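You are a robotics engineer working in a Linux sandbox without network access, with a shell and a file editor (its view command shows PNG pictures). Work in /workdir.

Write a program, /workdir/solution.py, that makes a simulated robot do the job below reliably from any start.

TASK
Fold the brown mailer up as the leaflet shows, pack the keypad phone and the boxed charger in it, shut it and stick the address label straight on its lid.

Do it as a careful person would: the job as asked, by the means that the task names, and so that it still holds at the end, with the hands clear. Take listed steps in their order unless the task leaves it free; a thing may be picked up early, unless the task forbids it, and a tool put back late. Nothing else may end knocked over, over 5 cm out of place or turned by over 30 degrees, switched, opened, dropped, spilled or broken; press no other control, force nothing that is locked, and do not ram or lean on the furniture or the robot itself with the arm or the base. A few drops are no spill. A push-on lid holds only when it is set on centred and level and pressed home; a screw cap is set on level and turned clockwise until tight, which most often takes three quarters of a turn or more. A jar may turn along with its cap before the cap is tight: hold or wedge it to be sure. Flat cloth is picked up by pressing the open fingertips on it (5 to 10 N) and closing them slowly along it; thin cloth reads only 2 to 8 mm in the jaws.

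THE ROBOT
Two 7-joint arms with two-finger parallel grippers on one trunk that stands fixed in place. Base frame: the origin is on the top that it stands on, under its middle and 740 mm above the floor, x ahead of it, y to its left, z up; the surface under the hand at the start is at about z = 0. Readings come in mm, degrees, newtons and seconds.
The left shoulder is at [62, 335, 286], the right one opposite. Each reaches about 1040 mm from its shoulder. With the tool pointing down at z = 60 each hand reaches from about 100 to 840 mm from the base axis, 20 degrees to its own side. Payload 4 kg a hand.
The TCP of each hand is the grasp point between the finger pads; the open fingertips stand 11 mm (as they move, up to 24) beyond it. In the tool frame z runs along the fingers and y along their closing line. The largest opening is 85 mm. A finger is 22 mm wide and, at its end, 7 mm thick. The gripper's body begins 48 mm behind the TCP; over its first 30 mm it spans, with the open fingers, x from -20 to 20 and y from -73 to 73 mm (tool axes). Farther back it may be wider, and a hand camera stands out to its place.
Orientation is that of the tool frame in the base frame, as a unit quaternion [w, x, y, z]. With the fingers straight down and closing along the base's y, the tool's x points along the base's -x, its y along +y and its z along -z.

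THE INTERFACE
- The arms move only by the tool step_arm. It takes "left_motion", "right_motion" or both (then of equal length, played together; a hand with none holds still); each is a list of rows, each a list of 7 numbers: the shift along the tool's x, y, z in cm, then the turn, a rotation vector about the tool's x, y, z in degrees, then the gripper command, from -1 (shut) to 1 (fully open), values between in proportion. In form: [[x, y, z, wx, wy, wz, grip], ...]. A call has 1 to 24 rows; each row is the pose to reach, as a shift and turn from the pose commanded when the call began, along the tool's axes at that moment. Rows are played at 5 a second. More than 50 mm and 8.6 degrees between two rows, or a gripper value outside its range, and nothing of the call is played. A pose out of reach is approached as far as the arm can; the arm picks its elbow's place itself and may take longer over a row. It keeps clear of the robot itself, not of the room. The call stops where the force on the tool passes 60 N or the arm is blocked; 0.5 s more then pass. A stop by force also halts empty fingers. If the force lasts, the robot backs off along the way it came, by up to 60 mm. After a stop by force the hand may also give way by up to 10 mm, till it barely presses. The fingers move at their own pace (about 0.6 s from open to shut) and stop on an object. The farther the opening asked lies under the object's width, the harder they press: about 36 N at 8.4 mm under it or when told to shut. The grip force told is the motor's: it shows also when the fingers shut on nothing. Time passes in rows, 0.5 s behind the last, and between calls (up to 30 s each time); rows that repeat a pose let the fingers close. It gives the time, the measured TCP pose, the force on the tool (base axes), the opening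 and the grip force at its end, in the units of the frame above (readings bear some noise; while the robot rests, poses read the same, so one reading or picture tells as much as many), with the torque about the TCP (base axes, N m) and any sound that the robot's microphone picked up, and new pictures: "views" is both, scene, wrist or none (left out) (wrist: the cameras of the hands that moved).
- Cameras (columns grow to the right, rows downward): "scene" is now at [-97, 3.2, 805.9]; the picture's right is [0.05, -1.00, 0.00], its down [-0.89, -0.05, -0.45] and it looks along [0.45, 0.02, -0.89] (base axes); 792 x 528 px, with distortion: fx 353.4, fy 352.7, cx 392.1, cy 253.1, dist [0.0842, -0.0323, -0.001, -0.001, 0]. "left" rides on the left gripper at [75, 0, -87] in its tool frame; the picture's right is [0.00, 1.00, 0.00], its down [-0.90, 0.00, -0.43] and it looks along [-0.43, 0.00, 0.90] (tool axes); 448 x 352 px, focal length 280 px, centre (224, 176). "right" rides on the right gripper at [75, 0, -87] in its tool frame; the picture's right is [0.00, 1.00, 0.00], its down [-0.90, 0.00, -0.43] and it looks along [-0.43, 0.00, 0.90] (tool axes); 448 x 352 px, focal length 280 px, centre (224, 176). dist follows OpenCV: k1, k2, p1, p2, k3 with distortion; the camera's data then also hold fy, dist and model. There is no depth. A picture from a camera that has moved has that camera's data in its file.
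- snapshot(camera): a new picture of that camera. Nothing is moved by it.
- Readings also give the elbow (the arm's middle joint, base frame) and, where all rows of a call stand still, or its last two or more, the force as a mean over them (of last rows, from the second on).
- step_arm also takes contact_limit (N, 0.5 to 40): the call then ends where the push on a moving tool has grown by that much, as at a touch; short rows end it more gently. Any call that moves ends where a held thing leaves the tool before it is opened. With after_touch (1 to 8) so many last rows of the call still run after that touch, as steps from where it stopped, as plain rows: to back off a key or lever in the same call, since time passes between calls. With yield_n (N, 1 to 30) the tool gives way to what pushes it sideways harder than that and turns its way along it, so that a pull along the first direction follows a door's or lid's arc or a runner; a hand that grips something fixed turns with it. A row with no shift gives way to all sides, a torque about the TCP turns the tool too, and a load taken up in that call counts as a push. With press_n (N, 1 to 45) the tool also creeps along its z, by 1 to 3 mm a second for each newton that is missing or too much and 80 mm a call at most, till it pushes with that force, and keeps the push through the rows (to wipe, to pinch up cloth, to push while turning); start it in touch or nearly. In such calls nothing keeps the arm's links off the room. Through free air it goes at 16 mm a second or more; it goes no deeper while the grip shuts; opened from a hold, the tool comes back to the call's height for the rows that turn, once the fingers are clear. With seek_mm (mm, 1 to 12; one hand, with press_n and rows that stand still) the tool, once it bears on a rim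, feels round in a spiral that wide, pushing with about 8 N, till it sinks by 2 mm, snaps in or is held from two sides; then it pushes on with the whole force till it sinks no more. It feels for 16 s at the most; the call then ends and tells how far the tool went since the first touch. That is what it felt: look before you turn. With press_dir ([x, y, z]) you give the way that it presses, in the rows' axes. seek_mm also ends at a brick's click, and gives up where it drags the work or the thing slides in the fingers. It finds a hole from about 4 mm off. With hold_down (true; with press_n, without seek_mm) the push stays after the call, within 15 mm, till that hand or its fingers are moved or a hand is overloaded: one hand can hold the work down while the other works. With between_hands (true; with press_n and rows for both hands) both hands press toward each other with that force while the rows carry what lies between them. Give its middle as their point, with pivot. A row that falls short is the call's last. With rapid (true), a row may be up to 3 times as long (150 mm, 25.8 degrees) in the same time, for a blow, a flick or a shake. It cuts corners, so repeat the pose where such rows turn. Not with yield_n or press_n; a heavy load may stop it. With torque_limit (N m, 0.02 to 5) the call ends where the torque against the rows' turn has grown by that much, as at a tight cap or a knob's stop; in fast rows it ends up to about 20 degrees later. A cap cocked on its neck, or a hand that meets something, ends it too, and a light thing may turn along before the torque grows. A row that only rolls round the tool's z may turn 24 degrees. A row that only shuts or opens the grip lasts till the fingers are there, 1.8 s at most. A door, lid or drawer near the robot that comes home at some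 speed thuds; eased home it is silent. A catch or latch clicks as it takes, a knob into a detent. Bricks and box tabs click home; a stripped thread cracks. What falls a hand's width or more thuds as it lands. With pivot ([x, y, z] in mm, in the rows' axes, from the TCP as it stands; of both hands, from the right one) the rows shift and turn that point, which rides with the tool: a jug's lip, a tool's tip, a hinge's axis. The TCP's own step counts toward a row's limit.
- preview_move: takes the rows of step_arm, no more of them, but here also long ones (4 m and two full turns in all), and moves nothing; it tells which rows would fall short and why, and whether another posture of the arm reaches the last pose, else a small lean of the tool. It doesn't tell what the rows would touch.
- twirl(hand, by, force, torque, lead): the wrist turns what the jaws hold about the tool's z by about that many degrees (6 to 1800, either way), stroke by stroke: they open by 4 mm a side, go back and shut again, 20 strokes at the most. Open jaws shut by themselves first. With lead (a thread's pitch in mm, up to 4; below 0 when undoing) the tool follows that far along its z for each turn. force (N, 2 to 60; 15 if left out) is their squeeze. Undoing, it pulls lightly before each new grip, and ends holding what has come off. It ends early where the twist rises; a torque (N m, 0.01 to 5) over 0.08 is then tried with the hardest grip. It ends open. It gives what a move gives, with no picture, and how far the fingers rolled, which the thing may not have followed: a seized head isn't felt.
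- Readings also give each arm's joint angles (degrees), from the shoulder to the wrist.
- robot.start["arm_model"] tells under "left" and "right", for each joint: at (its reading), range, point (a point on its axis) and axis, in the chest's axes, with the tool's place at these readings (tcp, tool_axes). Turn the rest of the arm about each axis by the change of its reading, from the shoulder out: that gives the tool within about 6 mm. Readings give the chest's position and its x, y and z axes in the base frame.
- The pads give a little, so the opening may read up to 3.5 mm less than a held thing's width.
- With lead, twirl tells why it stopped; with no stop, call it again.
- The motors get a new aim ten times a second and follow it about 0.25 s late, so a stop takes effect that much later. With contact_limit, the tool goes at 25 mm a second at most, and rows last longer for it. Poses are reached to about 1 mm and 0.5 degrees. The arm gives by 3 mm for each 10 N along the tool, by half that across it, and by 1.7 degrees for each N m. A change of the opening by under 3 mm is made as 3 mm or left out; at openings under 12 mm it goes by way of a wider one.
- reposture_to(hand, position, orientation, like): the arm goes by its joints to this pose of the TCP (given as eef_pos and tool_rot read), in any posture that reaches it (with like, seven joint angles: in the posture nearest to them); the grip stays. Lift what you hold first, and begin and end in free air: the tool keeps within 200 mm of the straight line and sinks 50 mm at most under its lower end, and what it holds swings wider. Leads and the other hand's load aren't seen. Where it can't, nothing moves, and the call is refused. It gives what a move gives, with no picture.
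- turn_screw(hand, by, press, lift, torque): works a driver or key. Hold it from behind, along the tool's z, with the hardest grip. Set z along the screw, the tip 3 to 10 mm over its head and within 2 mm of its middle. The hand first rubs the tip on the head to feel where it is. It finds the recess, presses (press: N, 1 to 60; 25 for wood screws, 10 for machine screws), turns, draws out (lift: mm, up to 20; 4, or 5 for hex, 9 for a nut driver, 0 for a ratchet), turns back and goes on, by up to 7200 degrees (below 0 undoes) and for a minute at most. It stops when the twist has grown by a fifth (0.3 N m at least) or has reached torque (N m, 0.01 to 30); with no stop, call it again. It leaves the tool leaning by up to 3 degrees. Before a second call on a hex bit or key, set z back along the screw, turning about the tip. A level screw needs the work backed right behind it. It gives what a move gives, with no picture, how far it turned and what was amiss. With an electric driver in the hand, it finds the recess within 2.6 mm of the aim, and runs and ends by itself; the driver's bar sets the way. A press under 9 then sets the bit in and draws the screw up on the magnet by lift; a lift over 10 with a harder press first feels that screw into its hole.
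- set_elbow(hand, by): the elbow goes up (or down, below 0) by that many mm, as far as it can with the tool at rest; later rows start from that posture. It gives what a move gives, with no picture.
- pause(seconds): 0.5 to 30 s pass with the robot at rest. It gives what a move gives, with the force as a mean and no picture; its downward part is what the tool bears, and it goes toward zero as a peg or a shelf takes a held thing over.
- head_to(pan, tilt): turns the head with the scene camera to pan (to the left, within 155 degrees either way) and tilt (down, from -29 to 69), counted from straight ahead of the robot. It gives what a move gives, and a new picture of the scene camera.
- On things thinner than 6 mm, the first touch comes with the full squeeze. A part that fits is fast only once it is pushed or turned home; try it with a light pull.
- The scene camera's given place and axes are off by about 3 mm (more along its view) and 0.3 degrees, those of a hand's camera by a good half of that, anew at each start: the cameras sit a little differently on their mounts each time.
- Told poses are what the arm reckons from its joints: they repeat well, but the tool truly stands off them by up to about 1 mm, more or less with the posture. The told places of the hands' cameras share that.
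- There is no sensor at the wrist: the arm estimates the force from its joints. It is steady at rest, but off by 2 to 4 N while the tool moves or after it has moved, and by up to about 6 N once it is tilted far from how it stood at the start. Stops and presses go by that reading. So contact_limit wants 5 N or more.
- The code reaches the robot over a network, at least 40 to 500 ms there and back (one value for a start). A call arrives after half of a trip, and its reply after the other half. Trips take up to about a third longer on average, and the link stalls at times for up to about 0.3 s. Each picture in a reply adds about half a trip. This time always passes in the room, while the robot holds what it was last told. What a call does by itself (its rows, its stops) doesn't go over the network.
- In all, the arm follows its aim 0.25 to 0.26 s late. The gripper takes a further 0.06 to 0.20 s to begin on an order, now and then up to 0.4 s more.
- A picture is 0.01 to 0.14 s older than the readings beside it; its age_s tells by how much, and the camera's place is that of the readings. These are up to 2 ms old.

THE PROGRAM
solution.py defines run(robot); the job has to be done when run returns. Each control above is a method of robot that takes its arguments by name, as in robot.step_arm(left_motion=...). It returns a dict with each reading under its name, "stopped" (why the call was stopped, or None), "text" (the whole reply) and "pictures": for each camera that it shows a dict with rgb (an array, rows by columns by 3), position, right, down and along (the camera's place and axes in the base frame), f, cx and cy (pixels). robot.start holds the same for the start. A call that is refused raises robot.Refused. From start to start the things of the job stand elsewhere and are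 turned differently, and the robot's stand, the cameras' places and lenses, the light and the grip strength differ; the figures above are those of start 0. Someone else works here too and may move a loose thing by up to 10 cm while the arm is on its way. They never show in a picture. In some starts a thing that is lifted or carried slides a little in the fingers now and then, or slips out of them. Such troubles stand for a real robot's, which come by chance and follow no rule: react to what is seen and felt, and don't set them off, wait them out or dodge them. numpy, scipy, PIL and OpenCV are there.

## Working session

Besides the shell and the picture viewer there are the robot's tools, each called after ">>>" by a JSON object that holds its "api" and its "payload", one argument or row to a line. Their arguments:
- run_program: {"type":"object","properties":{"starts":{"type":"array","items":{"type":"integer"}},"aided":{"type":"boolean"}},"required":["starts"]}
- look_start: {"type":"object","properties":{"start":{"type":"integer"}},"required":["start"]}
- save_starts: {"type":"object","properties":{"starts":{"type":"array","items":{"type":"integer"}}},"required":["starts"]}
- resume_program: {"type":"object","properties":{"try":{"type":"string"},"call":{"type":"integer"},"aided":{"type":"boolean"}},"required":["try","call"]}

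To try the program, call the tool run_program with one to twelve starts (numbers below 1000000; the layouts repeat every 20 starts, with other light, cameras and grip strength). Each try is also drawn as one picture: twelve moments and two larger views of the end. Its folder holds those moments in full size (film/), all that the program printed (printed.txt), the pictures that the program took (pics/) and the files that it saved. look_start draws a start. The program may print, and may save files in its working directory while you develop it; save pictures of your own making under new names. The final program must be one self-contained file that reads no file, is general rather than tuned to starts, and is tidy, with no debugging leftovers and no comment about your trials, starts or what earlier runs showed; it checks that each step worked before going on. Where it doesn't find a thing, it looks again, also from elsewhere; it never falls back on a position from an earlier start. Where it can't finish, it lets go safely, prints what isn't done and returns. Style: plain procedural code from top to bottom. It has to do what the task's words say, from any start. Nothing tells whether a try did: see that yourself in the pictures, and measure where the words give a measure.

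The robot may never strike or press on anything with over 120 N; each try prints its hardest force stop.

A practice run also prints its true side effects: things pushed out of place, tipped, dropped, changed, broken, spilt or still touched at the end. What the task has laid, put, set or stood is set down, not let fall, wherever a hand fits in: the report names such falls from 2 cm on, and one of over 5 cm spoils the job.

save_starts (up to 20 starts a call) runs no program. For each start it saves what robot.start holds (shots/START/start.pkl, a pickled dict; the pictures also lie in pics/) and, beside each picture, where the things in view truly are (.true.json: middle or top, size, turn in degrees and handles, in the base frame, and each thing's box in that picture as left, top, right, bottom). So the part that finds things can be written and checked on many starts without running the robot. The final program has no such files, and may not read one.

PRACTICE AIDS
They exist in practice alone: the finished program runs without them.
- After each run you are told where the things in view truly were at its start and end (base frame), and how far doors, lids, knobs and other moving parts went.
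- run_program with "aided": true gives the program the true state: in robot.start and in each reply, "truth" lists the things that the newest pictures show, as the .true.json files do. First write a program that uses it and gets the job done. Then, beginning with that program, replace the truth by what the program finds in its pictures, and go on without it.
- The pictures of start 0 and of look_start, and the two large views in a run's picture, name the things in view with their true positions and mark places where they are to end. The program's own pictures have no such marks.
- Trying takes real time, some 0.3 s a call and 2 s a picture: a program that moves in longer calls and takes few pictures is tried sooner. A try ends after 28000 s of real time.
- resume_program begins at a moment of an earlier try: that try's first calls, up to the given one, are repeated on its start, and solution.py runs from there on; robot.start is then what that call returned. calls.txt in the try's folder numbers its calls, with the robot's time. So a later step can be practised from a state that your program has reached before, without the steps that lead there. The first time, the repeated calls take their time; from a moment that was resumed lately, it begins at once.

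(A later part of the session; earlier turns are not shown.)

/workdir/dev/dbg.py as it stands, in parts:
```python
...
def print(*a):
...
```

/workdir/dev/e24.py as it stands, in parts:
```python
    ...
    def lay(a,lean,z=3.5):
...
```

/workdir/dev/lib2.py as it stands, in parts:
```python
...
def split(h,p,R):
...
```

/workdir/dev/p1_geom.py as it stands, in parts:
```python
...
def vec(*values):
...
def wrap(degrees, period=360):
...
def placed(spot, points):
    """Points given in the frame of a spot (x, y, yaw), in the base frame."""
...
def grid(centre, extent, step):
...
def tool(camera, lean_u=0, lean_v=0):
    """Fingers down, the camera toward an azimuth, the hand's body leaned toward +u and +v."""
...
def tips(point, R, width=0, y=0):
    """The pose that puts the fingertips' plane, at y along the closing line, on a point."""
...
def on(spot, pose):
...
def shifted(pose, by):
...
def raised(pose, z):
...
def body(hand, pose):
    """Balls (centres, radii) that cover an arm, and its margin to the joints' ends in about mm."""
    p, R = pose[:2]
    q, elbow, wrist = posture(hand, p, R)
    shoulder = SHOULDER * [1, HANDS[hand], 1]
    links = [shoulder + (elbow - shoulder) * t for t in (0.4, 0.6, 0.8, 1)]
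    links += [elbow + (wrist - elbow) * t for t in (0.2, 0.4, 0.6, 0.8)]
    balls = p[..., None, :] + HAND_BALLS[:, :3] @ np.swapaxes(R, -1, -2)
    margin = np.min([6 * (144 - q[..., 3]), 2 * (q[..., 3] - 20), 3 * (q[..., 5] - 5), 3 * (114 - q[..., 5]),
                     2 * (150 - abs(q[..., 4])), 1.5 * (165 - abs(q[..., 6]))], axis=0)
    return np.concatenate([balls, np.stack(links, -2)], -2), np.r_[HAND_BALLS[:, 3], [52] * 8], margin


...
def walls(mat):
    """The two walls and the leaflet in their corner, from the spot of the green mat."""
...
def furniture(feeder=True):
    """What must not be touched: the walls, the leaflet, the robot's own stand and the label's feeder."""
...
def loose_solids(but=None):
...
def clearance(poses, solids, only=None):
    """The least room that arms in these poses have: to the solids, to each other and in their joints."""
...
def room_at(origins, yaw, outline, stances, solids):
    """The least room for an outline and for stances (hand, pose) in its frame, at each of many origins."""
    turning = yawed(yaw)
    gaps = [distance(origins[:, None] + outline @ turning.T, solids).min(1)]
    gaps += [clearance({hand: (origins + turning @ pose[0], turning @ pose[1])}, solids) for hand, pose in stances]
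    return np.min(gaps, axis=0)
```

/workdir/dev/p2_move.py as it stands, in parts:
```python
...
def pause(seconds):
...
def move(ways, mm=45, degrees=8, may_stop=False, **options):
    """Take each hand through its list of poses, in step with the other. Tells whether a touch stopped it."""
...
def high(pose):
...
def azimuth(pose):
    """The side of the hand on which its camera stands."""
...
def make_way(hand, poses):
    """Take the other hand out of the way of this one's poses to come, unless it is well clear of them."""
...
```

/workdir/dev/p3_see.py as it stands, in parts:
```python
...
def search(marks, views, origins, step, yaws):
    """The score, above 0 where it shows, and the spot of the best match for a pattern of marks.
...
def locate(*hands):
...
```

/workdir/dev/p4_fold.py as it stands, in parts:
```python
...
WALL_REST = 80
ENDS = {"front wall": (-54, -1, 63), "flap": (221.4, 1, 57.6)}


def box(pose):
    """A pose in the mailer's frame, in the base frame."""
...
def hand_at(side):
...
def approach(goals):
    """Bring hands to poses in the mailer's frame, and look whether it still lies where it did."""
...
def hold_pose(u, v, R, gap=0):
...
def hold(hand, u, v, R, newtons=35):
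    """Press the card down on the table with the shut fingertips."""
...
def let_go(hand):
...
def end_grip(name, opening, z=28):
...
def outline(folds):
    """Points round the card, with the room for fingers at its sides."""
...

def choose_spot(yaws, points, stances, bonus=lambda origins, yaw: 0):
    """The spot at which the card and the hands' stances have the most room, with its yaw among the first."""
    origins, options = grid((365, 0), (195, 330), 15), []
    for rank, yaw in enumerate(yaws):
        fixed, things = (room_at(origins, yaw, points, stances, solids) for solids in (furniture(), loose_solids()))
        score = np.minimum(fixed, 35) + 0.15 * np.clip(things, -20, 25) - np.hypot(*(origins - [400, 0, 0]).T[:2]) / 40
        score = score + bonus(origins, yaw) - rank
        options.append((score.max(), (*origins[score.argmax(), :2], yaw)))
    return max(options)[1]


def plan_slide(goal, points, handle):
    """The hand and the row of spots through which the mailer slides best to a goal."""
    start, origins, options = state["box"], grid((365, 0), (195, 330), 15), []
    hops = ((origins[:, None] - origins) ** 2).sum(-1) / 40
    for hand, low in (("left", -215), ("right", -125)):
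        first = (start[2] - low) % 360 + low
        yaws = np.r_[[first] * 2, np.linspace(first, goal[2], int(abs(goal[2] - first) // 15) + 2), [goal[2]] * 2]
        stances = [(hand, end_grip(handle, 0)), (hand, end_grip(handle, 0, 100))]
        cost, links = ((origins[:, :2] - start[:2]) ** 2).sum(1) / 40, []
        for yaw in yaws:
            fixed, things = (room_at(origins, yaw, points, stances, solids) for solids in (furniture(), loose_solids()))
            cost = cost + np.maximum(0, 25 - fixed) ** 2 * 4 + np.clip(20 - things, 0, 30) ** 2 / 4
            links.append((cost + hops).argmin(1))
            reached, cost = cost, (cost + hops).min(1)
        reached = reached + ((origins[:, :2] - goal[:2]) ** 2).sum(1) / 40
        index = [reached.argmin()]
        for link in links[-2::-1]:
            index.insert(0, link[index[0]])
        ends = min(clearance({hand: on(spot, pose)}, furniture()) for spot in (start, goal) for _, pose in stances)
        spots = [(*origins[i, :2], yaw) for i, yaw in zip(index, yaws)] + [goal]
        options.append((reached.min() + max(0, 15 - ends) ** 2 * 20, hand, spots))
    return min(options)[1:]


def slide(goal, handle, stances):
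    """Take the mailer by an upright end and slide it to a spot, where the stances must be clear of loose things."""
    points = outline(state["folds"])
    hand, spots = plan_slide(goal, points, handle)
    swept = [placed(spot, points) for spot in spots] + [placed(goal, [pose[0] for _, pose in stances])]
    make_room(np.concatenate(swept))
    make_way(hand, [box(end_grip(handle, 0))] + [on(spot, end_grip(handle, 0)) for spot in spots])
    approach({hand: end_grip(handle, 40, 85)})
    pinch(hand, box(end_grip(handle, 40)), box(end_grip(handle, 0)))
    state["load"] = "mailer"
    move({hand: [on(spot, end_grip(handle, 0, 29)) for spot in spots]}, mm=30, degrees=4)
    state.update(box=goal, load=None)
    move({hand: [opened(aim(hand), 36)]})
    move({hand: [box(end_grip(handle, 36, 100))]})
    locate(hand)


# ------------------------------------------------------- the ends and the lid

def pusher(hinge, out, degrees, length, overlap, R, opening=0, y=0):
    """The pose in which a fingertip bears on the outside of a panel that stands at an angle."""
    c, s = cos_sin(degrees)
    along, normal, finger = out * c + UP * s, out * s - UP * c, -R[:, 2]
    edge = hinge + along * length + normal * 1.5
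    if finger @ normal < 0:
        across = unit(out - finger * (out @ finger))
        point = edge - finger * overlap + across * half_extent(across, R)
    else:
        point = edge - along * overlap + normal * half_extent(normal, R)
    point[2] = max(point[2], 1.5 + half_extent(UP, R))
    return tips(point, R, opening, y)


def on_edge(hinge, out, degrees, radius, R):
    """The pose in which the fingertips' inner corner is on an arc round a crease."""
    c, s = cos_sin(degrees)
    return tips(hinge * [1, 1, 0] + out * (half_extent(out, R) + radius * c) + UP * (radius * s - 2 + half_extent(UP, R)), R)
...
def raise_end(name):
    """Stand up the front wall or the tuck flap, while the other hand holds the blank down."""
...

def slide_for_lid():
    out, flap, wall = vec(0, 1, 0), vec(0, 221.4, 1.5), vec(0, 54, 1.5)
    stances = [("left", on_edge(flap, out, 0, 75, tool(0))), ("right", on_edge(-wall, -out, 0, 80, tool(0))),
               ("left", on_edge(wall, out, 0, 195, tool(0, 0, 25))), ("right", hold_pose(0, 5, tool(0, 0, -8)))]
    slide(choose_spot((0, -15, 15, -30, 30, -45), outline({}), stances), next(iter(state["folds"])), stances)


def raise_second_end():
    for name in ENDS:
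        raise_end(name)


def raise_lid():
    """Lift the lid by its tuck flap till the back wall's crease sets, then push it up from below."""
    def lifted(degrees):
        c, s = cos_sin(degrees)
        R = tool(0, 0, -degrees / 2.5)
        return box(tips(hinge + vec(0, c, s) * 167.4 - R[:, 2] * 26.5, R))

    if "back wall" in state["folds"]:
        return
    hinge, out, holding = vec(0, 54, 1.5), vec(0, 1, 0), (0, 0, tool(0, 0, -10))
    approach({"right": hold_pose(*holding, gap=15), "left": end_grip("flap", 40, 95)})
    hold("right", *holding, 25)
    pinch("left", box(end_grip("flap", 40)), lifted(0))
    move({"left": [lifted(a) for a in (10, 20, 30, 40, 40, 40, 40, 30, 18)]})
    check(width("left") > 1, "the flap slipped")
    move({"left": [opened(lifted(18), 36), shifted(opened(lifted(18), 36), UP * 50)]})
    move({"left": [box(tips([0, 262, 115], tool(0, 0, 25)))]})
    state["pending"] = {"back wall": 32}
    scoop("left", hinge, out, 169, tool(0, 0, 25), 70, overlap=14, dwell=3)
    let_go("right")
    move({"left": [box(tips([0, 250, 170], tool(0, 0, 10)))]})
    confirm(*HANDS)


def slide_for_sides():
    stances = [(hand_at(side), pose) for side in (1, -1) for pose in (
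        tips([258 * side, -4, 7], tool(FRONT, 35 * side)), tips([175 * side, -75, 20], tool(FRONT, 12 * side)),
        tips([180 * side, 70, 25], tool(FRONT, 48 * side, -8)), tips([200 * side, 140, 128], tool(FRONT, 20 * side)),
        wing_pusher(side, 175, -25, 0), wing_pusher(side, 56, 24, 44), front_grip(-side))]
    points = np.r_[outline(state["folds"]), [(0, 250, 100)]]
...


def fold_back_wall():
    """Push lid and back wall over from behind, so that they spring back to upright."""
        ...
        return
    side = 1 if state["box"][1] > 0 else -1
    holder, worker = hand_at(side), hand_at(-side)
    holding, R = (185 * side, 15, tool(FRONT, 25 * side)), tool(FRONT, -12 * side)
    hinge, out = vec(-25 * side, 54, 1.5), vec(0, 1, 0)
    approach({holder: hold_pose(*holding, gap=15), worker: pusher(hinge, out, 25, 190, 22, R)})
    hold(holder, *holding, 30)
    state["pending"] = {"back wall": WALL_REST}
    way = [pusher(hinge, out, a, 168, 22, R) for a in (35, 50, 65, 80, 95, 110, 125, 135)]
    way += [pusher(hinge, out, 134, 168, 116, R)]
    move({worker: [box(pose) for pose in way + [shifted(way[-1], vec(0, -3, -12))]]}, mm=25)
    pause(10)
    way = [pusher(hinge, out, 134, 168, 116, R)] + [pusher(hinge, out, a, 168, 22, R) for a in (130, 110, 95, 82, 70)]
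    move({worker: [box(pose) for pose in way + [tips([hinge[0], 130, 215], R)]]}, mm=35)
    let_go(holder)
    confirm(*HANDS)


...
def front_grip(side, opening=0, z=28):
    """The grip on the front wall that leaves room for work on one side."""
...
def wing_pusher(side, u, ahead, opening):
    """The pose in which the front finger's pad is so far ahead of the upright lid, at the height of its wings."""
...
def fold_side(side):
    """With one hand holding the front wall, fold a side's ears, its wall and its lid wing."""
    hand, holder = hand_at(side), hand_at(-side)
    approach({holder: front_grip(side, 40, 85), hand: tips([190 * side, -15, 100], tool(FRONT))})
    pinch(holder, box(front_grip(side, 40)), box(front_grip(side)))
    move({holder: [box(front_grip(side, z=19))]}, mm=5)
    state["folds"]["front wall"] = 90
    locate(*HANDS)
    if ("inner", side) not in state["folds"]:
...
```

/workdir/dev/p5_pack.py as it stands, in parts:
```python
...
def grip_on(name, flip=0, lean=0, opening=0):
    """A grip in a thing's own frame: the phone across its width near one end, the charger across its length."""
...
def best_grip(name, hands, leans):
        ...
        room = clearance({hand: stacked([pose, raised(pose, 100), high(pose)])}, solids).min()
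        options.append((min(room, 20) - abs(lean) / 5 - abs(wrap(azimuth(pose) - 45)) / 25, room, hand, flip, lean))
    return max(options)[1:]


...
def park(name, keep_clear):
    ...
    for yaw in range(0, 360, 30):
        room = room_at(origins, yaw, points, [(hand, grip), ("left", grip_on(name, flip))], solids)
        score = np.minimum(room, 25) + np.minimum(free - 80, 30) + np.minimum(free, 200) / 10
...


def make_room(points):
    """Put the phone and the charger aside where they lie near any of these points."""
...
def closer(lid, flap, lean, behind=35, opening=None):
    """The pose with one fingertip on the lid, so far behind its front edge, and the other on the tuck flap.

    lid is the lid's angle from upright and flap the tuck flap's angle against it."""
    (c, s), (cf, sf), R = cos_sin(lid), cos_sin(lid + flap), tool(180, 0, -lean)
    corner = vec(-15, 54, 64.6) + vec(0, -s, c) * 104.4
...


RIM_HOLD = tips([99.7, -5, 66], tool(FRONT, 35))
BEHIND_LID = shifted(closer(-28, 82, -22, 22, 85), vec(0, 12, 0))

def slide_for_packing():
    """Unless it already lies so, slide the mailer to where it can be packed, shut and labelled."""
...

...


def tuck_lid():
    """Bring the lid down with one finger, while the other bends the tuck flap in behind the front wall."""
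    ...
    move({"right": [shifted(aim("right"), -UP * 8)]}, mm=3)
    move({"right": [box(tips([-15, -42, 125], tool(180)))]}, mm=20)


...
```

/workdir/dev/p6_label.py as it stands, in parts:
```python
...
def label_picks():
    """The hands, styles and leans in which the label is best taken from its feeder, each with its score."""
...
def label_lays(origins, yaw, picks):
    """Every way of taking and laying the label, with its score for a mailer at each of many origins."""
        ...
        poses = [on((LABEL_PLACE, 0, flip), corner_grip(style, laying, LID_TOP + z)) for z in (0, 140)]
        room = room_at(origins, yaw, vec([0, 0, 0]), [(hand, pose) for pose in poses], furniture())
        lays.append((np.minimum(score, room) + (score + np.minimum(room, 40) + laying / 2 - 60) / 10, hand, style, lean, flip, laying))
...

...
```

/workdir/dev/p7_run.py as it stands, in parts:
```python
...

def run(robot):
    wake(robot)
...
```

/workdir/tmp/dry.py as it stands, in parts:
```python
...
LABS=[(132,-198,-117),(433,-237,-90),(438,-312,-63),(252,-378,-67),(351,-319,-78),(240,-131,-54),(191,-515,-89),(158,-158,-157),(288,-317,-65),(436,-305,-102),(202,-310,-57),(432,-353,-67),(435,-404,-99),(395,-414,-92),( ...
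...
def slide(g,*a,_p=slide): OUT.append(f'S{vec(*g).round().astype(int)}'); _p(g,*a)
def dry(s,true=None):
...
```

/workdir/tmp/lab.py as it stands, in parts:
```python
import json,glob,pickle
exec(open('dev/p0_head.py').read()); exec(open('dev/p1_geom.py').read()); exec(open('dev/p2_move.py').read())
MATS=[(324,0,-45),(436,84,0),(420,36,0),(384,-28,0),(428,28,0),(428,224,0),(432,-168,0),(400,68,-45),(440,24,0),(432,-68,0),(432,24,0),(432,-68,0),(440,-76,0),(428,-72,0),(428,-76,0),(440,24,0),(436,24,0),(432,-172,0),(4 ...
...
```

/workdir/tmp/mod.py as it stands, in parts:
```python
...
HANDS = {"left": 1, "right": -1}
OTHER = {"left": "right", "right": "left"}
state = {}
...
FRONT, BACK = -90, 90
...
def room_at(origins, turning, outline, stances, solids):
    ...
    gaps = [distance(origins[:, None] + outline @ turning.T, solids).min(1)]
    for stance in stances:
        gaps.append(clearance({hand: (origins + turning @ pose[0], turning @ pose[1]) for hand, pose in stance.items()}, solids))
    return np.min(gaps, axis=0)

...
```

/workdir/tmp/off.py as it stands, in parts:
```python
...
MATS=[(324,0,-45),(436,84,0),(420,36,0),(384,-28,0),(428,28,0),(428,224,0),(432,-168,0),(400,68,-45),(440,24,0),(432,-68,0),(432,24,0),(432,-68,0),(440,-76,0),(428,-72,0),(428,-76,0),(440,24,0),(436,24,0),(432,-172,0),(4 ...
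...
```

```bash
cd /workdir; python - <<'EOF'
s=open('dev/p1_geom.py').read()
s=s.replace('''    margin = np.min([6 * (144 - q[..., 3]), 2 * (q[..., 3] - 20), 3 * (q[..., 5] - 5), 3 * (114 - q[..., 5]),
                     2 * (150 - abs(q[..., 4])), 1.5 * (165 - abs(q[..., 6]))], axis=0)''','''    margin = np.min([6 * (144 - q[..., 3]), 724 - np.linalg.norm(wrist - shoulder, axis=-1), 3 * (q[..., 5] - 5),
                     3 * (114 - q[..., 5]), 2 * (150 - abs(q[..., 4])), 3 * (165 - abs(q[..., 6]))], axis=0)''')
s=s.replace('''for stances (hand, pose) in its frame, at each''','''for the hands' stances in its frame, at each''')
s=s.replace('''    gaps += [clearance({hand: (origins + turning @ pose[0], turning @ pose[1])}, solids) for hand, pose in stances]
''','''    for stance in stances:
        gaps.append(clearance({hand: (origins + turning @ pose[0], turning @ pose[1]) for hand, pose in stance.items()}, solids))
''')
open('dev/p1_geom.py','w').write(s)
EOF
cat > tmp/sp.py <<'EOF'
exec(open('/workdir/tmp/off.py').read())
import sys
exec(re.search(r'LABS=.*',open('/workdir/tmp/dry.py').read()).group(0))
def side_st(side):
    work=(tips([258 * side, -4, 7], tool(FRONT, 35 * side)), tips([175 * side, -75, 20], tool(FRONT, 12 * side)),tips([170 * side, -150, 35], tool(FRONT, 12 * side))if 0 else tips([150 * side, -75, 20], tool(FRONT, 12 * side)),
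        tips([175 * side, 70, 25], tool(FRONT, 48 * side, -8)),tips([175 * side, 0, 40], tool(FRONT, 48 * side, -8)), tips([200 * side, 140, 128], tool(FRONT, 20 * side)),
        wing_pusher(side, 175, -25, 0), wing_pusher(side, 56, 24, 44),high(wing_pusher(side, 175, -25, 0)),tips([40*side,105,166],tool(90-90*side,15*side)))
    return [{hand_at(side):p} for p in work]+[{hand_at(-side):front_grip(side)},{hand_at(-side):high(front_grip(side))}]
def back_st(side):
    R=tool(FRONT,-12*side); hinge,out=vec(-25*side,54,1.5),vec(0,1,0)
    return [{hand_at(side):hold_pose(185*side,15,tool(FRONT,25*side)),hand_at(-side):p} for p in (pusher(hinge,out,25,190,22,R),high(pusher(hinge,out,25,190,22,R)),pusher(hinge,out,134,168,116,R))]
def best(st,folds,yaws,tag):
    state['folds']=folds; o=grid((365,0),(195,330),15); res=[]
    for y in yaws:
        r=room_at(o,y,outline(folds),st,furniture()); sc=np.minimum(r,30)-abs(y-yaws[0])/6-np.hypot(o[:,0]-400,o[:,1])/40; i=sc.argmax(); res.append((sc[i],r[i],*o[i,:2],y,(r>10).sum()))
    b=max(res); return f'{tag} r{b[1]:.0f} ({b[2]:.0f},{b[3]:.0f},{b[4]}) n{b[5]} '
F1={'front wall':80,'flap':82,'back wall':32}; F2={**F1,'back wall':80}
F3=lambda s:{**F2,('outer',s):90,('top',s):87,('inner',s):92,('front ear',s):90,('back ear',s):90,('wing',s):95}
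Y=(90,80,100,70,110,60,120)
for s in range(int(sys.argv[1]),20,2):
    state.update(label=LABS[s],walls=walls(MATS[s]),load=None,folds=F2)
    A,B=side_st(-1),side_st(1); state['folds']=F1; K=[back_st(x) for x in (-1,1)]
    print(s,best(K[0],F1,Y,'K-'),best(K[1],F1,Y,'K+'),'|',best(A,F2,Y,'R1'),best(B,F3(-1),Y,'L2'),'|',best(B,F2,Y,'L1'),best(A,F3(1),Y,'R2'),flush=True)
EOF
(python tmp/sp.py 0 > tmp/o0 2>&1 & python tmp/sp.py 1 > tmp/o1 2>&1; wait); cat tmp/o0 tmp/o1 | sort -n
```

```text
0 K- r25 (500,330,80) n7  K+ r30 (395,60,90) n75  | R1 r31 (305,330,100) n13  L2 r35 (380,0,80) n101  | L1 r35 (380,0,80) n101  R2 r31 (305,330,100) n13 
1 K- r31 (500,60,120) n48  K+ r36 (410,90,90) n77  | R1 r31 (410,270,90) n31  L2 r27 (335,120,80) n25  | L1 r27 (335,120,80) n25  R2 r31 (410,270,90) n31 
2 K- r36 (455,45,120) n65  K+ r30 (395,60,90) n79  | R1 r30 (365,195,100) n68  L2 r26 (305,-60,70) n38  | L1 r26 (305,-60,70) n38  R2 r30 (365,195,100) n68 
3 K- r30 (410,15,110) n67  K+ r28 (380,135,100) n32  | R1 r31 (380,0,110) n155  L2 r15 (500,-300,100) n6  | L1 r15 (500,-300,100) n6  R2 r31 (380,0,110) n155 
4 K- r33 (440,0,110) n64  K+ r31 (425,45,90) n87  | R1 r33 (380,195,100) n72  L2 r26 (305,-45,70) n23  | L1 r29 (545,-300,100) n20  R2 r33 (380,195,100) n74 
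5 K- r31 (515,75,90) n63  K+ r31 (425,195,90) n81  | R1 r37 (470,0,90) n253  L2 r36 (455,-60,90) n191  | L1 r36 (455,-60,90) n174  R2 r37 (470,0,90) n311 
6 K- r30 (395,-60,90) n142  K+ r28 (425,30,90) n35  | R1 r43 (395,0,100) n225  L2 r32 (395,-315,90) n18  | L1 r32 (395,-315,90) n16  R2 r43 (395,0,100) n233 
7 K- r29 (500,330,80) n19  K+ r31 (440,30,90) n173  | R1 r32 (395,315,90) n19  L2 r41 (440,0,90) n204  | L1 r41 (440,0,90) n198  R2 r32 (395,315,90) n19 
8 K- r31 (425,-30,100) n63  K+ r31 (440,30,90) n99  | R1 r33 (440,15,110) n240  L2 r32 (485,-330,90) n20  | L1 r32 (485,-330,90) n17  R2 r33 (440,15,110) n240 
9 K- r31 (425,30,120) n41  K+ r30 (395,60,90) n63  | R1 r25 (320,285,100) n25  L2 r26 (305,-60,70) n25  | L1 r26 (305,-60,70) n25  R2 r34 (320,300,100) n29 
10 K- r33 (425,-30,100) n116  K+ r31 (425,45,90) n121  | R1 r30 (410,-15,100) n334  L2 r30 (425,-240,90) n65  | L1 r30 (425,-240,90) n65  R2 r31 (470,-60,90) n215 
11 K- r31 (410,60,120) n58  K+ r30 (395,60,90) n76  | R1 r26 (380,120,100) n35  L2 r26 (305,-60,70) n32  | L1 r26 (305,-60,70) n32  R2 r26 (380,120,100) n39 
12 K- r32 (440,-15,100) n46  K+ r31 (425,45,90) n74  | R1 r39 (395,90,100) n67  L2 r28 (305,-60,70) n35  | L1 r28 (305,-60,70) n35  R2 r39 (395,90,100) n76 
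13 K- r30 (410,-30,100) n47  K+ r30 (395,60,90) n67  | R1 r34 (395,75,100) n58  L2 r22 (305,-30,70) n15  | L1 r22 (305,-30,70) n15  R2 r34 (395,75,100) n62 
14 K- r34 (425,45,120) n53  K+ r30 (395,60,90) n66  | R1 r26 (395,120,100) n27  L2 r22 (305,-30,70) n18  | L1 r22 (305,-30,70) n18  R2 r26 (395,120,100) n34 
15 K- r26 (440,0,90) n28  K+ r31 (440,30,90) n93  | R1 r37 (455,0,100) n260  L2 r34 (455,-255,90) n52  | L1 r34 (455,-255,90) n53  R2 r32 (485,-75,90) n167 
16 K- r30 (440,-30,90) n93  K+ r30 (440,30,90) n129  | R1 r30 (440,0,90) n239  L2 r30 (425,-240,90) n66  | L1 r30 (425,-240,90) n66  R2 r34 (440,0,90) n264 
17 K- r30 (395,-60,90) n64  K+ r27 (425,30,90) n34  | R1 r32 (410,0,100) n51  L2 r23 (320,-240,70) n16  | L1 r14 (305,-105,70) n13  R2 r32 (410,0,100) n51 
18 K- r31 (425,-45,90) n88  K+ r30 (395,60,90) n67  | R1 r31 (410,15,100) n196  L2 r25 (365,-180,80) n11  | L1 r22 (305,-30,70) n12  R2 r31 (410,15,100) n212 
19 K- r35 (470,-15,90) n95  K+ r31 (440,30,90) n167  | R1 r38 (455,-45,90) n286  L2 r31 (365,-60,80) n148  | L1 r38 (455,-165,90) n139  R2 r35 (455,15,90) n314 
```

```bash
cd /workdir; cat > tmp/sp2.py <<'EOF'
exec(open('/workdir/tmp/sp.py').read().split('for s in range(int')[0])
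def cl(cam,side,lid,flap,lean,behind=35,opening=None):
    p,R,w=closer(lid,flap,lean,behind,opening); R2=tool(cam,0,-lean); p=p.copy(); p[0]*=side; return p,R2,w
F4={**F3(-1),**F3(1),'lid':-23,'back wall':88}
for s in range(int(sys.argv[1]),20,2):
    state.update(label=LABS[s],walls=walls(MATS[s]),load=None,folds=F4); picks=label_picks(); out=f'{s} '
    o=grid((365,0),(195,330),15); Y=(90,80,100,70,110,60,120)
    lab={y:np.max([l[0] for l in label_lays(o,y,picks)],axis=0) for y in Y}
    pack=[{'left':p} for p in (grip_on('phone'),raised(grip_on('phone'),200),tips([150,-37,110],tool(FRONT)),tips([0,-37,9],tool(FRONT,0,11)))]
    base={y:np.minimum(lab[y],room_at(o,y,outline(F4),pack,furniture())) for y in Y}
    for side,cam in ((1,180),(1,0),(-1,0),(-1,180)):
        rim=tips([99.7*side,-5,66],tool(FRONT,35*side))
        st=[{hand_at(side):rim,hand_at(-side):p} for p in (cl(cam,side,-28,82,-22,22,85),high(cl(cam,side,-28,82,-22,22,85)),cl(cam,side,43,82,-32,50),cl(cam,side,77,117,24,50))]
        res=[]
        for y in Y:
            r=np.minimum(base[y],room_at(o,y,outline(F4),st,furniture())); sc=np.minimum(r,30)-abs(y-90)/6-np.hypot(o[:,0]-400,o[:,1])/40; i=sc.argmax(); res.append((sc[i],r[i],*o[i,:2],y,(r>10).sum()))
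        b=max(res); out+=f'| {side},{cam} r{b[1]:.0f} ({b[2]:.0f},{b[3]:.0f},{b[4]}) n{b[5]} '
    print(out,'pick',round(picks[0][0]),flush=True)
EOF
(python tmp/sp2.py 0 > tmp/o0 2>&1 & python tmp/sp2.py 1 > tmp/o1 2>&1; wait); cat tmp/o0 tmp/o1 | sort -n
```

```text
                                 ~~~~~~~~~~^^^^^^^^^^^
                                 ~~~~~~~~~~^^^^^^^^^^^
    lab={y:np.max([l[0] for l in label_lays(o,y,picks)],axis=0) for y in Y}
    lab={y:np.max([l[0] for l in label_lays(o,y,picks)],axis=0) for y in Y}
  File "/workdir/tmp/sp2.py", line 8, in <module>
  File "/workdir/tmp/sp2.py", line 8, in <module>
  File "<string>", line 1413, in label_lays
  File "<string>", line 1413, in label_lays
  File "<string>", line 229, in room_at
  File "<string>", line 229, in room_at
AttributeError: 'tuple' object has no attribute 'items'
AttributeError: 'tuple' object has no attribute 'items'
Traceback (most recent call last):
Traceback (most recent call last):
```

```bash
cd /workdir; sed -i 's/\[(hand, pose) for pose in poses\], furniture())/[{hand: pose} for pose in poses], furniture())/' dev/p6_label.py; wc -l dev/p[0-8]*.py | tail -9
(python tmp/sp2.py 0 > tmp/o0 2>&1 & python tmp/sp2.py 1 > tmp/o1 2>&1; wait); cat tmp/o0 tmp/o1 | sort -n
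```

```text
   26 dev/p0_head.py
  204 dev/p1_geom.py
  196 dev/p2_move.py
  284 dev/p3_see.py
  442 dev/p4_fold.py
  215 dev/p5_pack.py
  117 dev/p6_label.py
   96 dev/p7_run.py
 1580 total
0 | 1,180 r28 (320,-60,60) n68 | 1,0 r31 (365,45,90) n108 | -1,0 r27 (395,75,70) n73 | -1,180 r31 (365,30,90) n81  pick 30
1 | 1,180 r27 (425,-30,110) n12 | 1,0 r31 (395,0,90) n176 | -1,0 r28 (410,105,80) n21 | -1,180 r31 (395,75,90) n132  pick 37
2 | 1,180 r31 (440,-60,100) n31 | 1,0 r31 (395,15,90) n191 | -1,0 r19 (410,0,70) n12 | -1,180 r31 (395,15,90) n148  pick 38
3 | 1,180 r28 (410,-105,100) n33 | 1,0 r31 (395,0,100) n101 | -1,0 r21 (320,150,120) n17 | -1,180 r31 (380,0,100) n171  pick 37
4 | 1,180 r31 (440,-60,100) n41 | 1,0 r31 (425,0,90) n207 | -1,0 r24 (410,105,80) n9 | -1,180 r31 (425,15,90) n149  pick 36
5 | 1,180 r30 (485,-135,90) n26 | 1,0 r31 (470,30,90) n136 | -1,0 r27 (455,75,80) n22 | -1,180 r31 (470,30,90) n122  pick 34
6 | 1,180 r29 (425,-135,100) n37 | 1,0 r31 (395,0,90) n137 | -1,0 r27 (410,105,80) n20 | -1,180 r31 (395,0,90) n190  pick 38
7 | 1,180 r31 (440,-60,100) n23 | 1,0 r31 (395,0,90) n174 | -1,0 r32 (425,90,80) n68 | -1,180 r31 (380,30,90) n131  pick 37
8 | 1,180 r31 (440,-60,100) n57 | 1,0 r31 (425,0,90) n148 | -1,0 r27 (395,75,70) n16 | -1,180 r31 (425,0,90) n103  pick 37
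9 | 1,180 r31 (440,-60,100) n33 | 1,0 r31 (395,0,90) n175 | -1,0 r27 (410,105,80) n20 | -1,180 r31 (395,15,90) n137  pick 38
10 | 1,180 r31 (440,-60,100) n58 | 1,0 r31 (410,0,90) n159 | -1,0 r21 (395,75,70) n9 | -1,180 r31 (410,0,90) n139  pick 34
11 | 1,180 r31 (440,-60,100) n42 | 1,0 r31 (395,0,90) n185 | -1,0 r27 (410,105,80) n20 | -1,180 r31 (395,0,90) n160  pick 38
12 | 1,180 r31 (440,-60,100) n54 | 1,0 r31 (395,0,90) n209 | -1,0 r28 (410,105,80) n20 | -1,180 r31 (395,0,90) n206  pick 36
13 | 1,180 r31 (440,-60,100) n49 | 1,0 r31 (395,0,90) n194 | -1,0 r24 (410,105,80) n9 | -1,180 r31 (395,0,90) n182  pick 37
14 | 1,180 r31 (440,-60,100) n45 | 1,0 r31 (395,0,90) n182 | -1,0 r24 (410,105,80) n9 | -1,180 r31 (395,0,90) n155  pick 37
15 | 1,180 r5 (485,-75,90) n0 | 1,0 r4 (425,15,90) n0 | -1,0 r5 (440,135,90) n0 | -1,180 r6 (500,-45,90) n0  pick 6
16 | 1,180 r31 (440,-60,100) n58 | 1,0 r31 (395,0,90) n237 | -1,0 r28 (410,105,80) n20 | -1,180 r31 (395,0,90) n214  pick 32
17 | 1,180 r28 (410,-105,100) n36 | 1,0 r31 (395,0,90) n137 | -1,0 r27 (410,105,80) n20 | -1,180 r31 (395,0,90) n190  pick 40
18 | 1,180 r31 (440,-60,100) n49 | 1,0 r31 (410,0,90) n191 | -1,0 r24 (410,105,80) n9 | -1,180 r31 (410,0,90) n191  pick 37
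19 | 1,180 r31 (440,-60,100) n58 | 1,0 r31 (395,0,90) n262 | -1,0 r28 (440,60,80) n28 | -1,180 r31 (395,0,90) n226  pick 34
```

```bash
cd /workdir; python - <<'EOF'
s=open('dev/p4_fold.py').read()
a=s.index('def choose_spot'); b=s.index('def plan_slide')
s=s[:a]+s[b:]
s=s.replace('''    start, origins, options = state["box"], grid((365, 0), (195, 330), 15), []
    hops = ((origins[:, None] - origins) ** 2).sum(-1) / 40''','''    start, origins, options = state["box"], ORIGINS, []
    hops = ((origins[:, None] - origins) ** 2).sum(-1) / 40''')
s=s.replace('''"flap": (221.4, 1, 57.6)}
''','''"flap": (221.4, 1, 57.6)}
ORIGINS = grid((365, 15), (195, 345), 15)
''')
s=s.replace('''stances = [(hand, end_grip(handle, 0)), (hand, end_grip(handle, 0, 100))]''','''stances = [{hand: end_grip(handle, 0, z)} for z in (28, 100)]''')
s=s.replace('''        ends = min(clearance({hand: on(spot, pose)}, furniture()) for spot in (start, goal) for _, pose in stances)
''','''        ends = min(clearance({hand: on(spot, stance[hand])}, furniture()) for spot in (start, goal) for stance in stances)
''')
a=s.index('def slide(goal'); b=s.index('    make_way(hand, [box(end_grip(handle, 0))]')
s=s[:a]+'''def slide(goal, fingertips):
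    """Take the mailer by an upright end and slide it to a spot, clearing the way and the place for the fingertips."""
    handle, points = "front wall" if "front wall" in state["folds"] else "flap", outline(state["folds"])
    hand, spots = plan_slide(goal, points, handle)
    make_room(np.concatenate([placed(spot, points) for spot in spots] + [placed(goal, fingertips)]))
'''+s[b:]
s=s.replace('''    move({hand: [box(end_grip(handle, 36, 100))]})
    locate(hand)
''','''    move({hand: [box(end_grip(handle, 36, 100))]})
    locate(hand)


def arrange(yaw, stances, other_room=lambda origins, yaw: 99):
    """Unless the mailer lies near a yaw with room for the card and the hands' stances, slide it to where it does."""
    def room(origins, yaw):
        return np.minimum(room_at(origins, yaw, points, stances, furniture()), other_room(origins, yaw))

    points, options = outline(state["folds"]), []
    fingertips = [pose[0] for stance in stances for pose in stance.values()]
    for swerve in range(-40, 31, 10):
        fixed, things = room(ORIGINS, yaw + swerve), room_at(ORIGINS, yaw + swerve, points, stances, loose_solids())
        score = np.minimum(fixed, 30) + 0.15 * np.clip(things, -20, 25) - abs(swerve) / 5
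        score -= np.linalg.norm(ORIGINS - [400, 0, 0], axis=1) / 40
        options.append((score.max(), fixed[score.argmax()], (*ORIGINS[score.argmax(), :2], yaw + swerve)))
    _, best, goal = max(options)
    swerve = wrap(state["box"][2] - yaw)
    if -45 < swerve < 35 and room(vec([*state["box"][:2], 0]), yaw + swerve) > min(15, best - 8):
        make_room(placed(state["box"], np.r_[points, fingertips]))
    else:
        slide(goal, fingertips)
''')
a=s.index('def slide_for_lid'); b=s.index('def raise_lid')
s=s[:a]+'''def raise_second_end():
    """Lay the blank with its lid to the left, and raise the end that still lies flat."""
    stances = [{"left": pusher(vec(0, 54, 1.5), vec(0, 1, 0), 0, 195, 0, tool(0, 0, 25))},
               {"left": end_grip("flap", 0), "right": hold_pose(0, 0, tool(0, 0, -10))}]
    for name, (v, way, length) in ENDS.items():
        hinge, out, hand = vec(-28, v, 1.5), vec(0, way, 0), hand_at(way)
        if name not in state["folds"]:
            stances += [{hand: pose, OTHER[hand]: hold_pose(-28, v - 78 * way, tool(-60 * way, 0, -32 * way))} for pose in (
                on_edge(hinge, out, 0, length + 20, tool(0)), pusher(hinge, out, 141, length, 12, tool(0, 0, 20 * way)))]
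    arrange(0, stances)
    for name in ENDS:
        raise_end(name)


'''+s[b:]
a=s.index('def slide_for_sides'); b=s.index('def fold_back_wall')
s=s[:a]+s[b:]
s=s.replace('''    side = 1 if state["box"][1] > 0 else -1
    holder, worker = hand_at(side), hand_at(-side)
    holding, R = (185 * side, 15, tool(FRONT, 25 * side)), tool(FRONT, -12 * side)
    hinge, out = vec(-25 * side, 54, 1.5), vec(0, 1, 0)
    approach({holder: hold_pose(*holding, gap=15), worker: pusher(hinge, out, 25, 190, 22, R)})
    hold(holder, *holding, 30)
    state["pending"] = {"back wall": WALL_REST}
    way = [pusher(hinge, out, a, 168, 22, R) for a in (35, 50, 65, 80, 95, 110, 125, 135)]
    way += [pusher(hinge, out, 134, 168, 116, R)]
    move({worker: [box(pose) for pose in way + [shifted(way[-1], vec(0, -3, -12))]]}, mm=25)
    pause(10)
    way = [pusher(hinge, out, 134, 168, 116, R)] + [pusher(hinge, out, a, 168, 22, R) for a in (130, 110, 95, 82, 70)]
    move({worker: [box(pose) for pose in way + [tips([hinge[0], 130, 215], R)]]}, mm=35)
    let_go(holder)
''','''    holding, R, hinge, out = (185, 15, tool(FRONT, 25)), tool(FRONT, -12), vec(-25, 54, 1.5), vec(0, 1, 0)
    behind, low = pusher(hinge, out, 25, 190, 22, R), pusher(hinge, out, 134, 168, 116, R)
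    over = [pusher(hinge, out, a, 168, 22, R) for a in (35, 50, 65, 80, 95, 110, 125, 135)]
    arrange(90, [{"left": hold_pose(*holding), "right": pose} for pose in (behind, high(behind), low, over[-1])])
    approach({"left": hold_pose(*holding, gap=15), "right": behind})
    hold("left", *holding, 30)
    state["pending"] = {"back wall": WALL_REST}
    move({"right": [box(pose) for pose in over + [low, shifted(low, vec(0, -3, -12))]]}, mm=25)
    pause(10)
    back = [pusher(hinge, out, a, 168, 22, R) for a in (130, 110, 95, 82, 70)]
    move({"right": [box(pose) for pose in [low, *back, tips([hinge[0], 130, 215], R)]]}, mm=35)
    let_go("left")
''')
s=s.replace('''    hand, holder = hand_at(side), hand_at(-side)
    approach({holder: front_grip(side, 40, 85)''','''    hand, holder = hand_at(side), hand_at(-side)
    work = [tips([u * side, v, z], tool(FRONT, lean * side)) for u, v, z, lean in (
        (258, -4, 7, 35), (175, -75, 20, 12), (175, 70, 25, 48), (175, 0, 40, 48), (200, 140, 128, 20))]
    work += [wing_pusher(side, 175, -25, 0), high(wing_pusher(side, 175, -25, 0)), wing_pusher(side, 56, 24, 44)]
    arrange(90, [{hand: pose} for pose in work] + [{holder: front_grip(side, z=z)} for z in (20, 200)])
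    approach({holder: front_grip(side, 40, 85)''')
open('dev/p4_fold.py','w').write(s)
s=open('dev/p5_pack.py').read()
s=s.replace('tool(180, 0, -lean)','tool(0, 0, -lean)').replace('tool(180)','tool(0)')
a=s.index('def slide_for_packing'); b=s.index('def tuck_lid')
s=s[:a]+'''def arrange_for_packing():
    """Bring the mailer to where it can be packed, shut and labelled."""
    def label_room(origins, yaw):
        return np.max([lay[0] for lay in label_lays(origins, yaw, picks)], axis=0) + max(0, 30 - picks[0][0])

    picks = label_picks()
    stances = [{"left": pose} for pose in (grip_on("phone"), high(grip_on("phone")), tips([150, -37, 110], tool(FRONT)))]
    stances += [{"left": RIM_HOLD, "right": pose}
                for pose in (BEHIND_LID, high(BEHIND_LID), closer(43, 82, -32, 50), closer(77, 117, 24, 50))]
    arrange(90, stances, label_room)


'''+s[b:]
s=s.replace('''[(hand, grip), ("left", grip_on(name, flip))]''','''[{hand: grip}, {hand: high(grip)}, {"left": grip_on(name, flip)}]''')
s=s.replace('''abs(wrap(azimuth(pose) - 45)) / 25, room''','''abs(wrap(azimuth(pose) - 45)) / 25 + 4 * HANDS[hand], room''')
open('dev/p5_pack.py','w').write(s)
s=open('dev/p7_run.py').read()
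a=s.index('STEPS = '); b=s.index('def run(')
s=s[:a]+'''STEPS = [("finding the things", survey), ("raising one end", raise_first_end), ("raising the other end", raise_second_end),
         ("raising the lid", raise_lid), ("folding the back wall", fold_back_wall),
         ("folding one side", lambda: fold_side(-1)), ("folding the other side", lambda: fold_side(1)),
         ("placing the mailer", arrange_for_packing), ("packing the phone", pack_phone),
         ("packing the charger", pack_charger), ("shutting the lid", shut),
         ("laying the label", lay_label), ("pressing the label", press_label), ("clearing the hands", rest)]


'''+s[b:]
open('dev/p7_run.py','w').write(s)
EOF
cat > tmp/dryall.sh <<'EOF'
cd /workdir; (python tmp/dry.py 0 2 4 6 8 10 12 14 16 18 > tmp/o0 2>&1 & python tmp/dry.py 1 3 5 7 9 11 13 15 17 19 > tmp/o1 2>&1; wait); cat tmp/o0 tmp/o1 | sed -E 's/\[ +/[/g; s/\.( |\])/\1/g; s/  +/ /g' | sort -n
EOF
bash tmp/dryall.sh
```

```text
0 t712 cpu34 NOWAY:check S[380 240 0] park phone left [330 -240 240] park charger left [450 600 210] S[395 75 90] S[305 330 100] S[365 45 90] lay right [1, 180, 15] 55 180 30 | tuck_lid:rh8 press_label:rh6
1 t711 cpu34 NOWAY:check S[395 -60 0] park charger left [310 580 90] S[410 90 90] S[230 -330 90] S[335 120 80] S[395 0 90] lay right [-1, 180, 30] 35 180 20 | >rest:lj-41 >fold_side:lj-21 fold_ear:rj-1 raise_side:lF5 roll_side:rj-2 >slide:lj-19 tuck_lid:rh8
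2 t778 cpu36 NOWAY:check S[335 0 0] park phone right [410 340 90] S[425 45 90] park phone left [410 480 90] S[275 -255 90] S[305 -60 70] S[395 15 90] park charger left [370 380 30] lay right [1, 180, 15] 45 180 30 | >rest:lj-29 fold_ear:rj4 nudge_back_wall:rj-21 tuck_lid:rh8
3 t743 cpu36 S[365 -165 0] S[395 30 90] park phone left [350 460 330] S[380 30 110] S[425 -330 90] S[395 0 100] park charger left [330 460 270] lay right [1, 0, 30] 35 180 20 | >rest:rj-20 raise_side:lP5 roll_side:lj0 tuck_lid:rh8 lay_label:rj4
4 t705 cpu37 S[335 0 0] S[425 45 90] S[425 90 120] S[560 -315 100] S[425 0 90] lay right [1, 0, 30] 25 180 20 | >rest:lj-11 scoop:rj6 raise_side:rW-46 >slide:lj-10 fold_ear:lj8 look_at_side:lj-1 roll_side:lj-59 bend_lid_back:lj-24 pick:lj-0 tuck_lid:rh8
5 t686 cpu35 S[395 90 0] S[425 195 90] S[470 0 90] S[455 -45 90] S[470 30 90] lay right [1, 0, 60] 35 180 20 | tuck_lid:rh8
6 t774 cpu38 S[425 -300 0] park charger left [330 200 330] S[425 30 90] park phone left [450 340 270] park charger left [330 360 300] S[395 0 100] S[395 -315 90] S[395 0 90] lay right [1, 180, 0] 55 180 30 | >rest:rj-13 slide:rj-42 tuck_lid:rh8
7 t686 cpu34 NOWAY:check S[350 -15 -10] S[395 60 90] park phone left [570 620 90] S[395 315 90] S[395 0 90] lay right [-1, 180, 30] 35 180 20 | tuck_lid:rh8
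8 t739 cpu39 S[395 -75 0] park phone left [390 520 150] S[440 30 90] S[545 -120 90] S[500 -315 90] S[425 0 90] lay right [1, 0, 30] 35 180 20 | >rest:lj-1 raise_side:lW7 roll_side:lj-34 bend_lid_back:lj1 tuck_lid:rh8
9 t731 cpu37 S[350 -135 0] S[410 75 90] park phone left [410 440 180] park charger left [290 460 30] S[245 -315 90] S[305 -60 70] S[395 0 90] lay left [-1, 0, 0] 25 180 30 | >rest:rj-13 scoop:rj-34 >slide:lj-11 pick:lj7 >fold_side:lj-12 fold_ear:rj3 raise_side:lF3 roll_side:rj8 tuck_lid:rh8
10 t714 cpu37 NOWAY:check S[395 -90 0] S[425 45 90] S[425 -30 100] S[425 -240 90] S[410 0 90] park phone left [370 440 0] lay right [1, 0, 60] 35 180 20 | >rest:lj-40 tuck_lid:rh8 lay_label:rj-16 >seen:rj-18
11 t746 cpu38 S[365 -165 0] park charger left [430 360 150] S[395 60 90] S[260 -315 90] S[305 -60 70] S[395 0 90] park phone right [350 260 300] lay right [1, 0, 0] 25 0 20 | >rest:rj-2 >rest:lj-11 slide:lF7 >slide:lj-16 >fold_side:lj-18 tuck_lid:rh8
12 t757 cpu37 S[350 -45 0] park phone left [370 420 330] S[425 45 90] S[425 90 100] S[305 -60 70] S[395 0 90] park charger left [370 360 180] lay right [-1, 180, 45] 35 0 30 | >rest:lj-3 fold_ear:rP4 raise_side:lP1 tuck_lid:rh8
13 t765 cpu38 S[395 -195 0] S[410 60 90] park phone left [410 440 180] park charger right [450 340 0] S[395 75 100] S[305 -60 70] S[395 0 90] lay right [-1, 180, 60] 35 0 30 | >rest:lj-3 tuck_lid:rh8
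14 t744 cpu35 NOWAY:check S[350 -45 0] S[440 0 100] S[380 150 100] park charger left [450 440 180] S[305 -30 70] S[395 0 90] park phone left [330 420 270] lay right [-1, 0, 60] 35 0 30 | >rest:rj-26 slide:lP0 pick:lj2 fold_ear:rP-10 tuck_lid:rh8
15 t725 cpu37 NOWAY:check S[395 -75 0] park charger left [310 520 240] S[440 30 90] S[455 0 100] S[455 -240 90] S[425 15 90] NOWAY:check lay right [1, 0, 60] 25 180 30 | >rest:lj-24 raise_side:lP5 tuck_lid:rh8 peel_label:rj-5 lay_label:rj-27 >seen:rj-32
16 t747 cpu33 S[395 -75 0] S[440 30 90] park phone right [330 380 90] S[425 -240 90] S[395 0 90] park charger right [370 360 330] lay right [-1, 180, 60] 25 0 30 | >rest:lj-1 raise_side:lP-1 tuck_lid:rh8
17 t785 cpu35 S[350 -150 0] park charger left [370 320 60] S[425 30 90] park charger left [450 340 0] S[410 0 100] S[320 -240 70] S[395 0 90] park phone right [330 280 210] lay right [1, 180, 0] 35 180 30 | raise_side:lP7 >slide:lj4 tuck_lid:rh8
18 t723 cpu36 S[380 -180 0] park phone left [370 440 180] S[410 45 90] S[410 15 100] S[365 -180 80] S[410 0 90] lay right [1, 0, 60] 35 180 20 | >rest:lj-3 >raise_end:lh7 raise_side:lP3 tuck_lid:rh8 lay_label:rj-16 >seen:rj-18
19 t654 cpu30 S[410 0 0] S[440 30 90] S[365 -60 80] lay left [-1, 180, 60] 25 180 20 | fold_ear:rF2 pick:lj6 pack_phone:lh5 set_down:lh7 >pack_phone:lh-12 >pick:lh-12 pack_charger:lh7 >shut:lh-5 >shut:rh-5 tuck_lid:rh8 lay_label:lj3 >seen:lj1
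```

```bash
cd /workdir; cat > tmp/sp3.py <<'EOF'
exec(open('/workdir/tmp/sp.py').read().split('for s in range(int')[0])
s=4; state.update(label=LABS[s],walls=walls(MATS[s]),load=None,folds=F2); side=-1; hand,holder='right','left'
work = [tips([u * side, v, z], tool(FRONT, lean * side)) for u, v, z, lean in ((258, -4, 7, 35), (175, -75, 20, 12), (175, 70, 25, 48), (175, 0, 40, 48), (200, 140, 128, 20))]
work += [wing_pusher(side, 175, -25, 0), high(wing_pusher(side, 175, -25, 0)), wing_pusher(side, 56, 24, 44)]
st=[{hand: pose} for pose in work] + [{holder: front_grip(side, z=z)} for z in (20, 200)]
for sp in ((380,195,100),(425,90,120)):
    print([round(float(room_at(vec([*sp[:2],0]),sp[2],vec([0,0,0]),[x],furniture())[0])) for x in st], room_at(vec([*sp[:2],0]),sp[2],outline(F2),[],furniture()))
print(outline(F2).round())
EOF
python tmp/sp3.py | head -3
```

```text
[33, 64, 50, 65, 81, 46, 79, 83, 61, 122] [63.7]
[35, 60, 34, 51, 66, 41, 84, 78, 30, 88] [34.1]
[[ -98.  -54.    3.]
```

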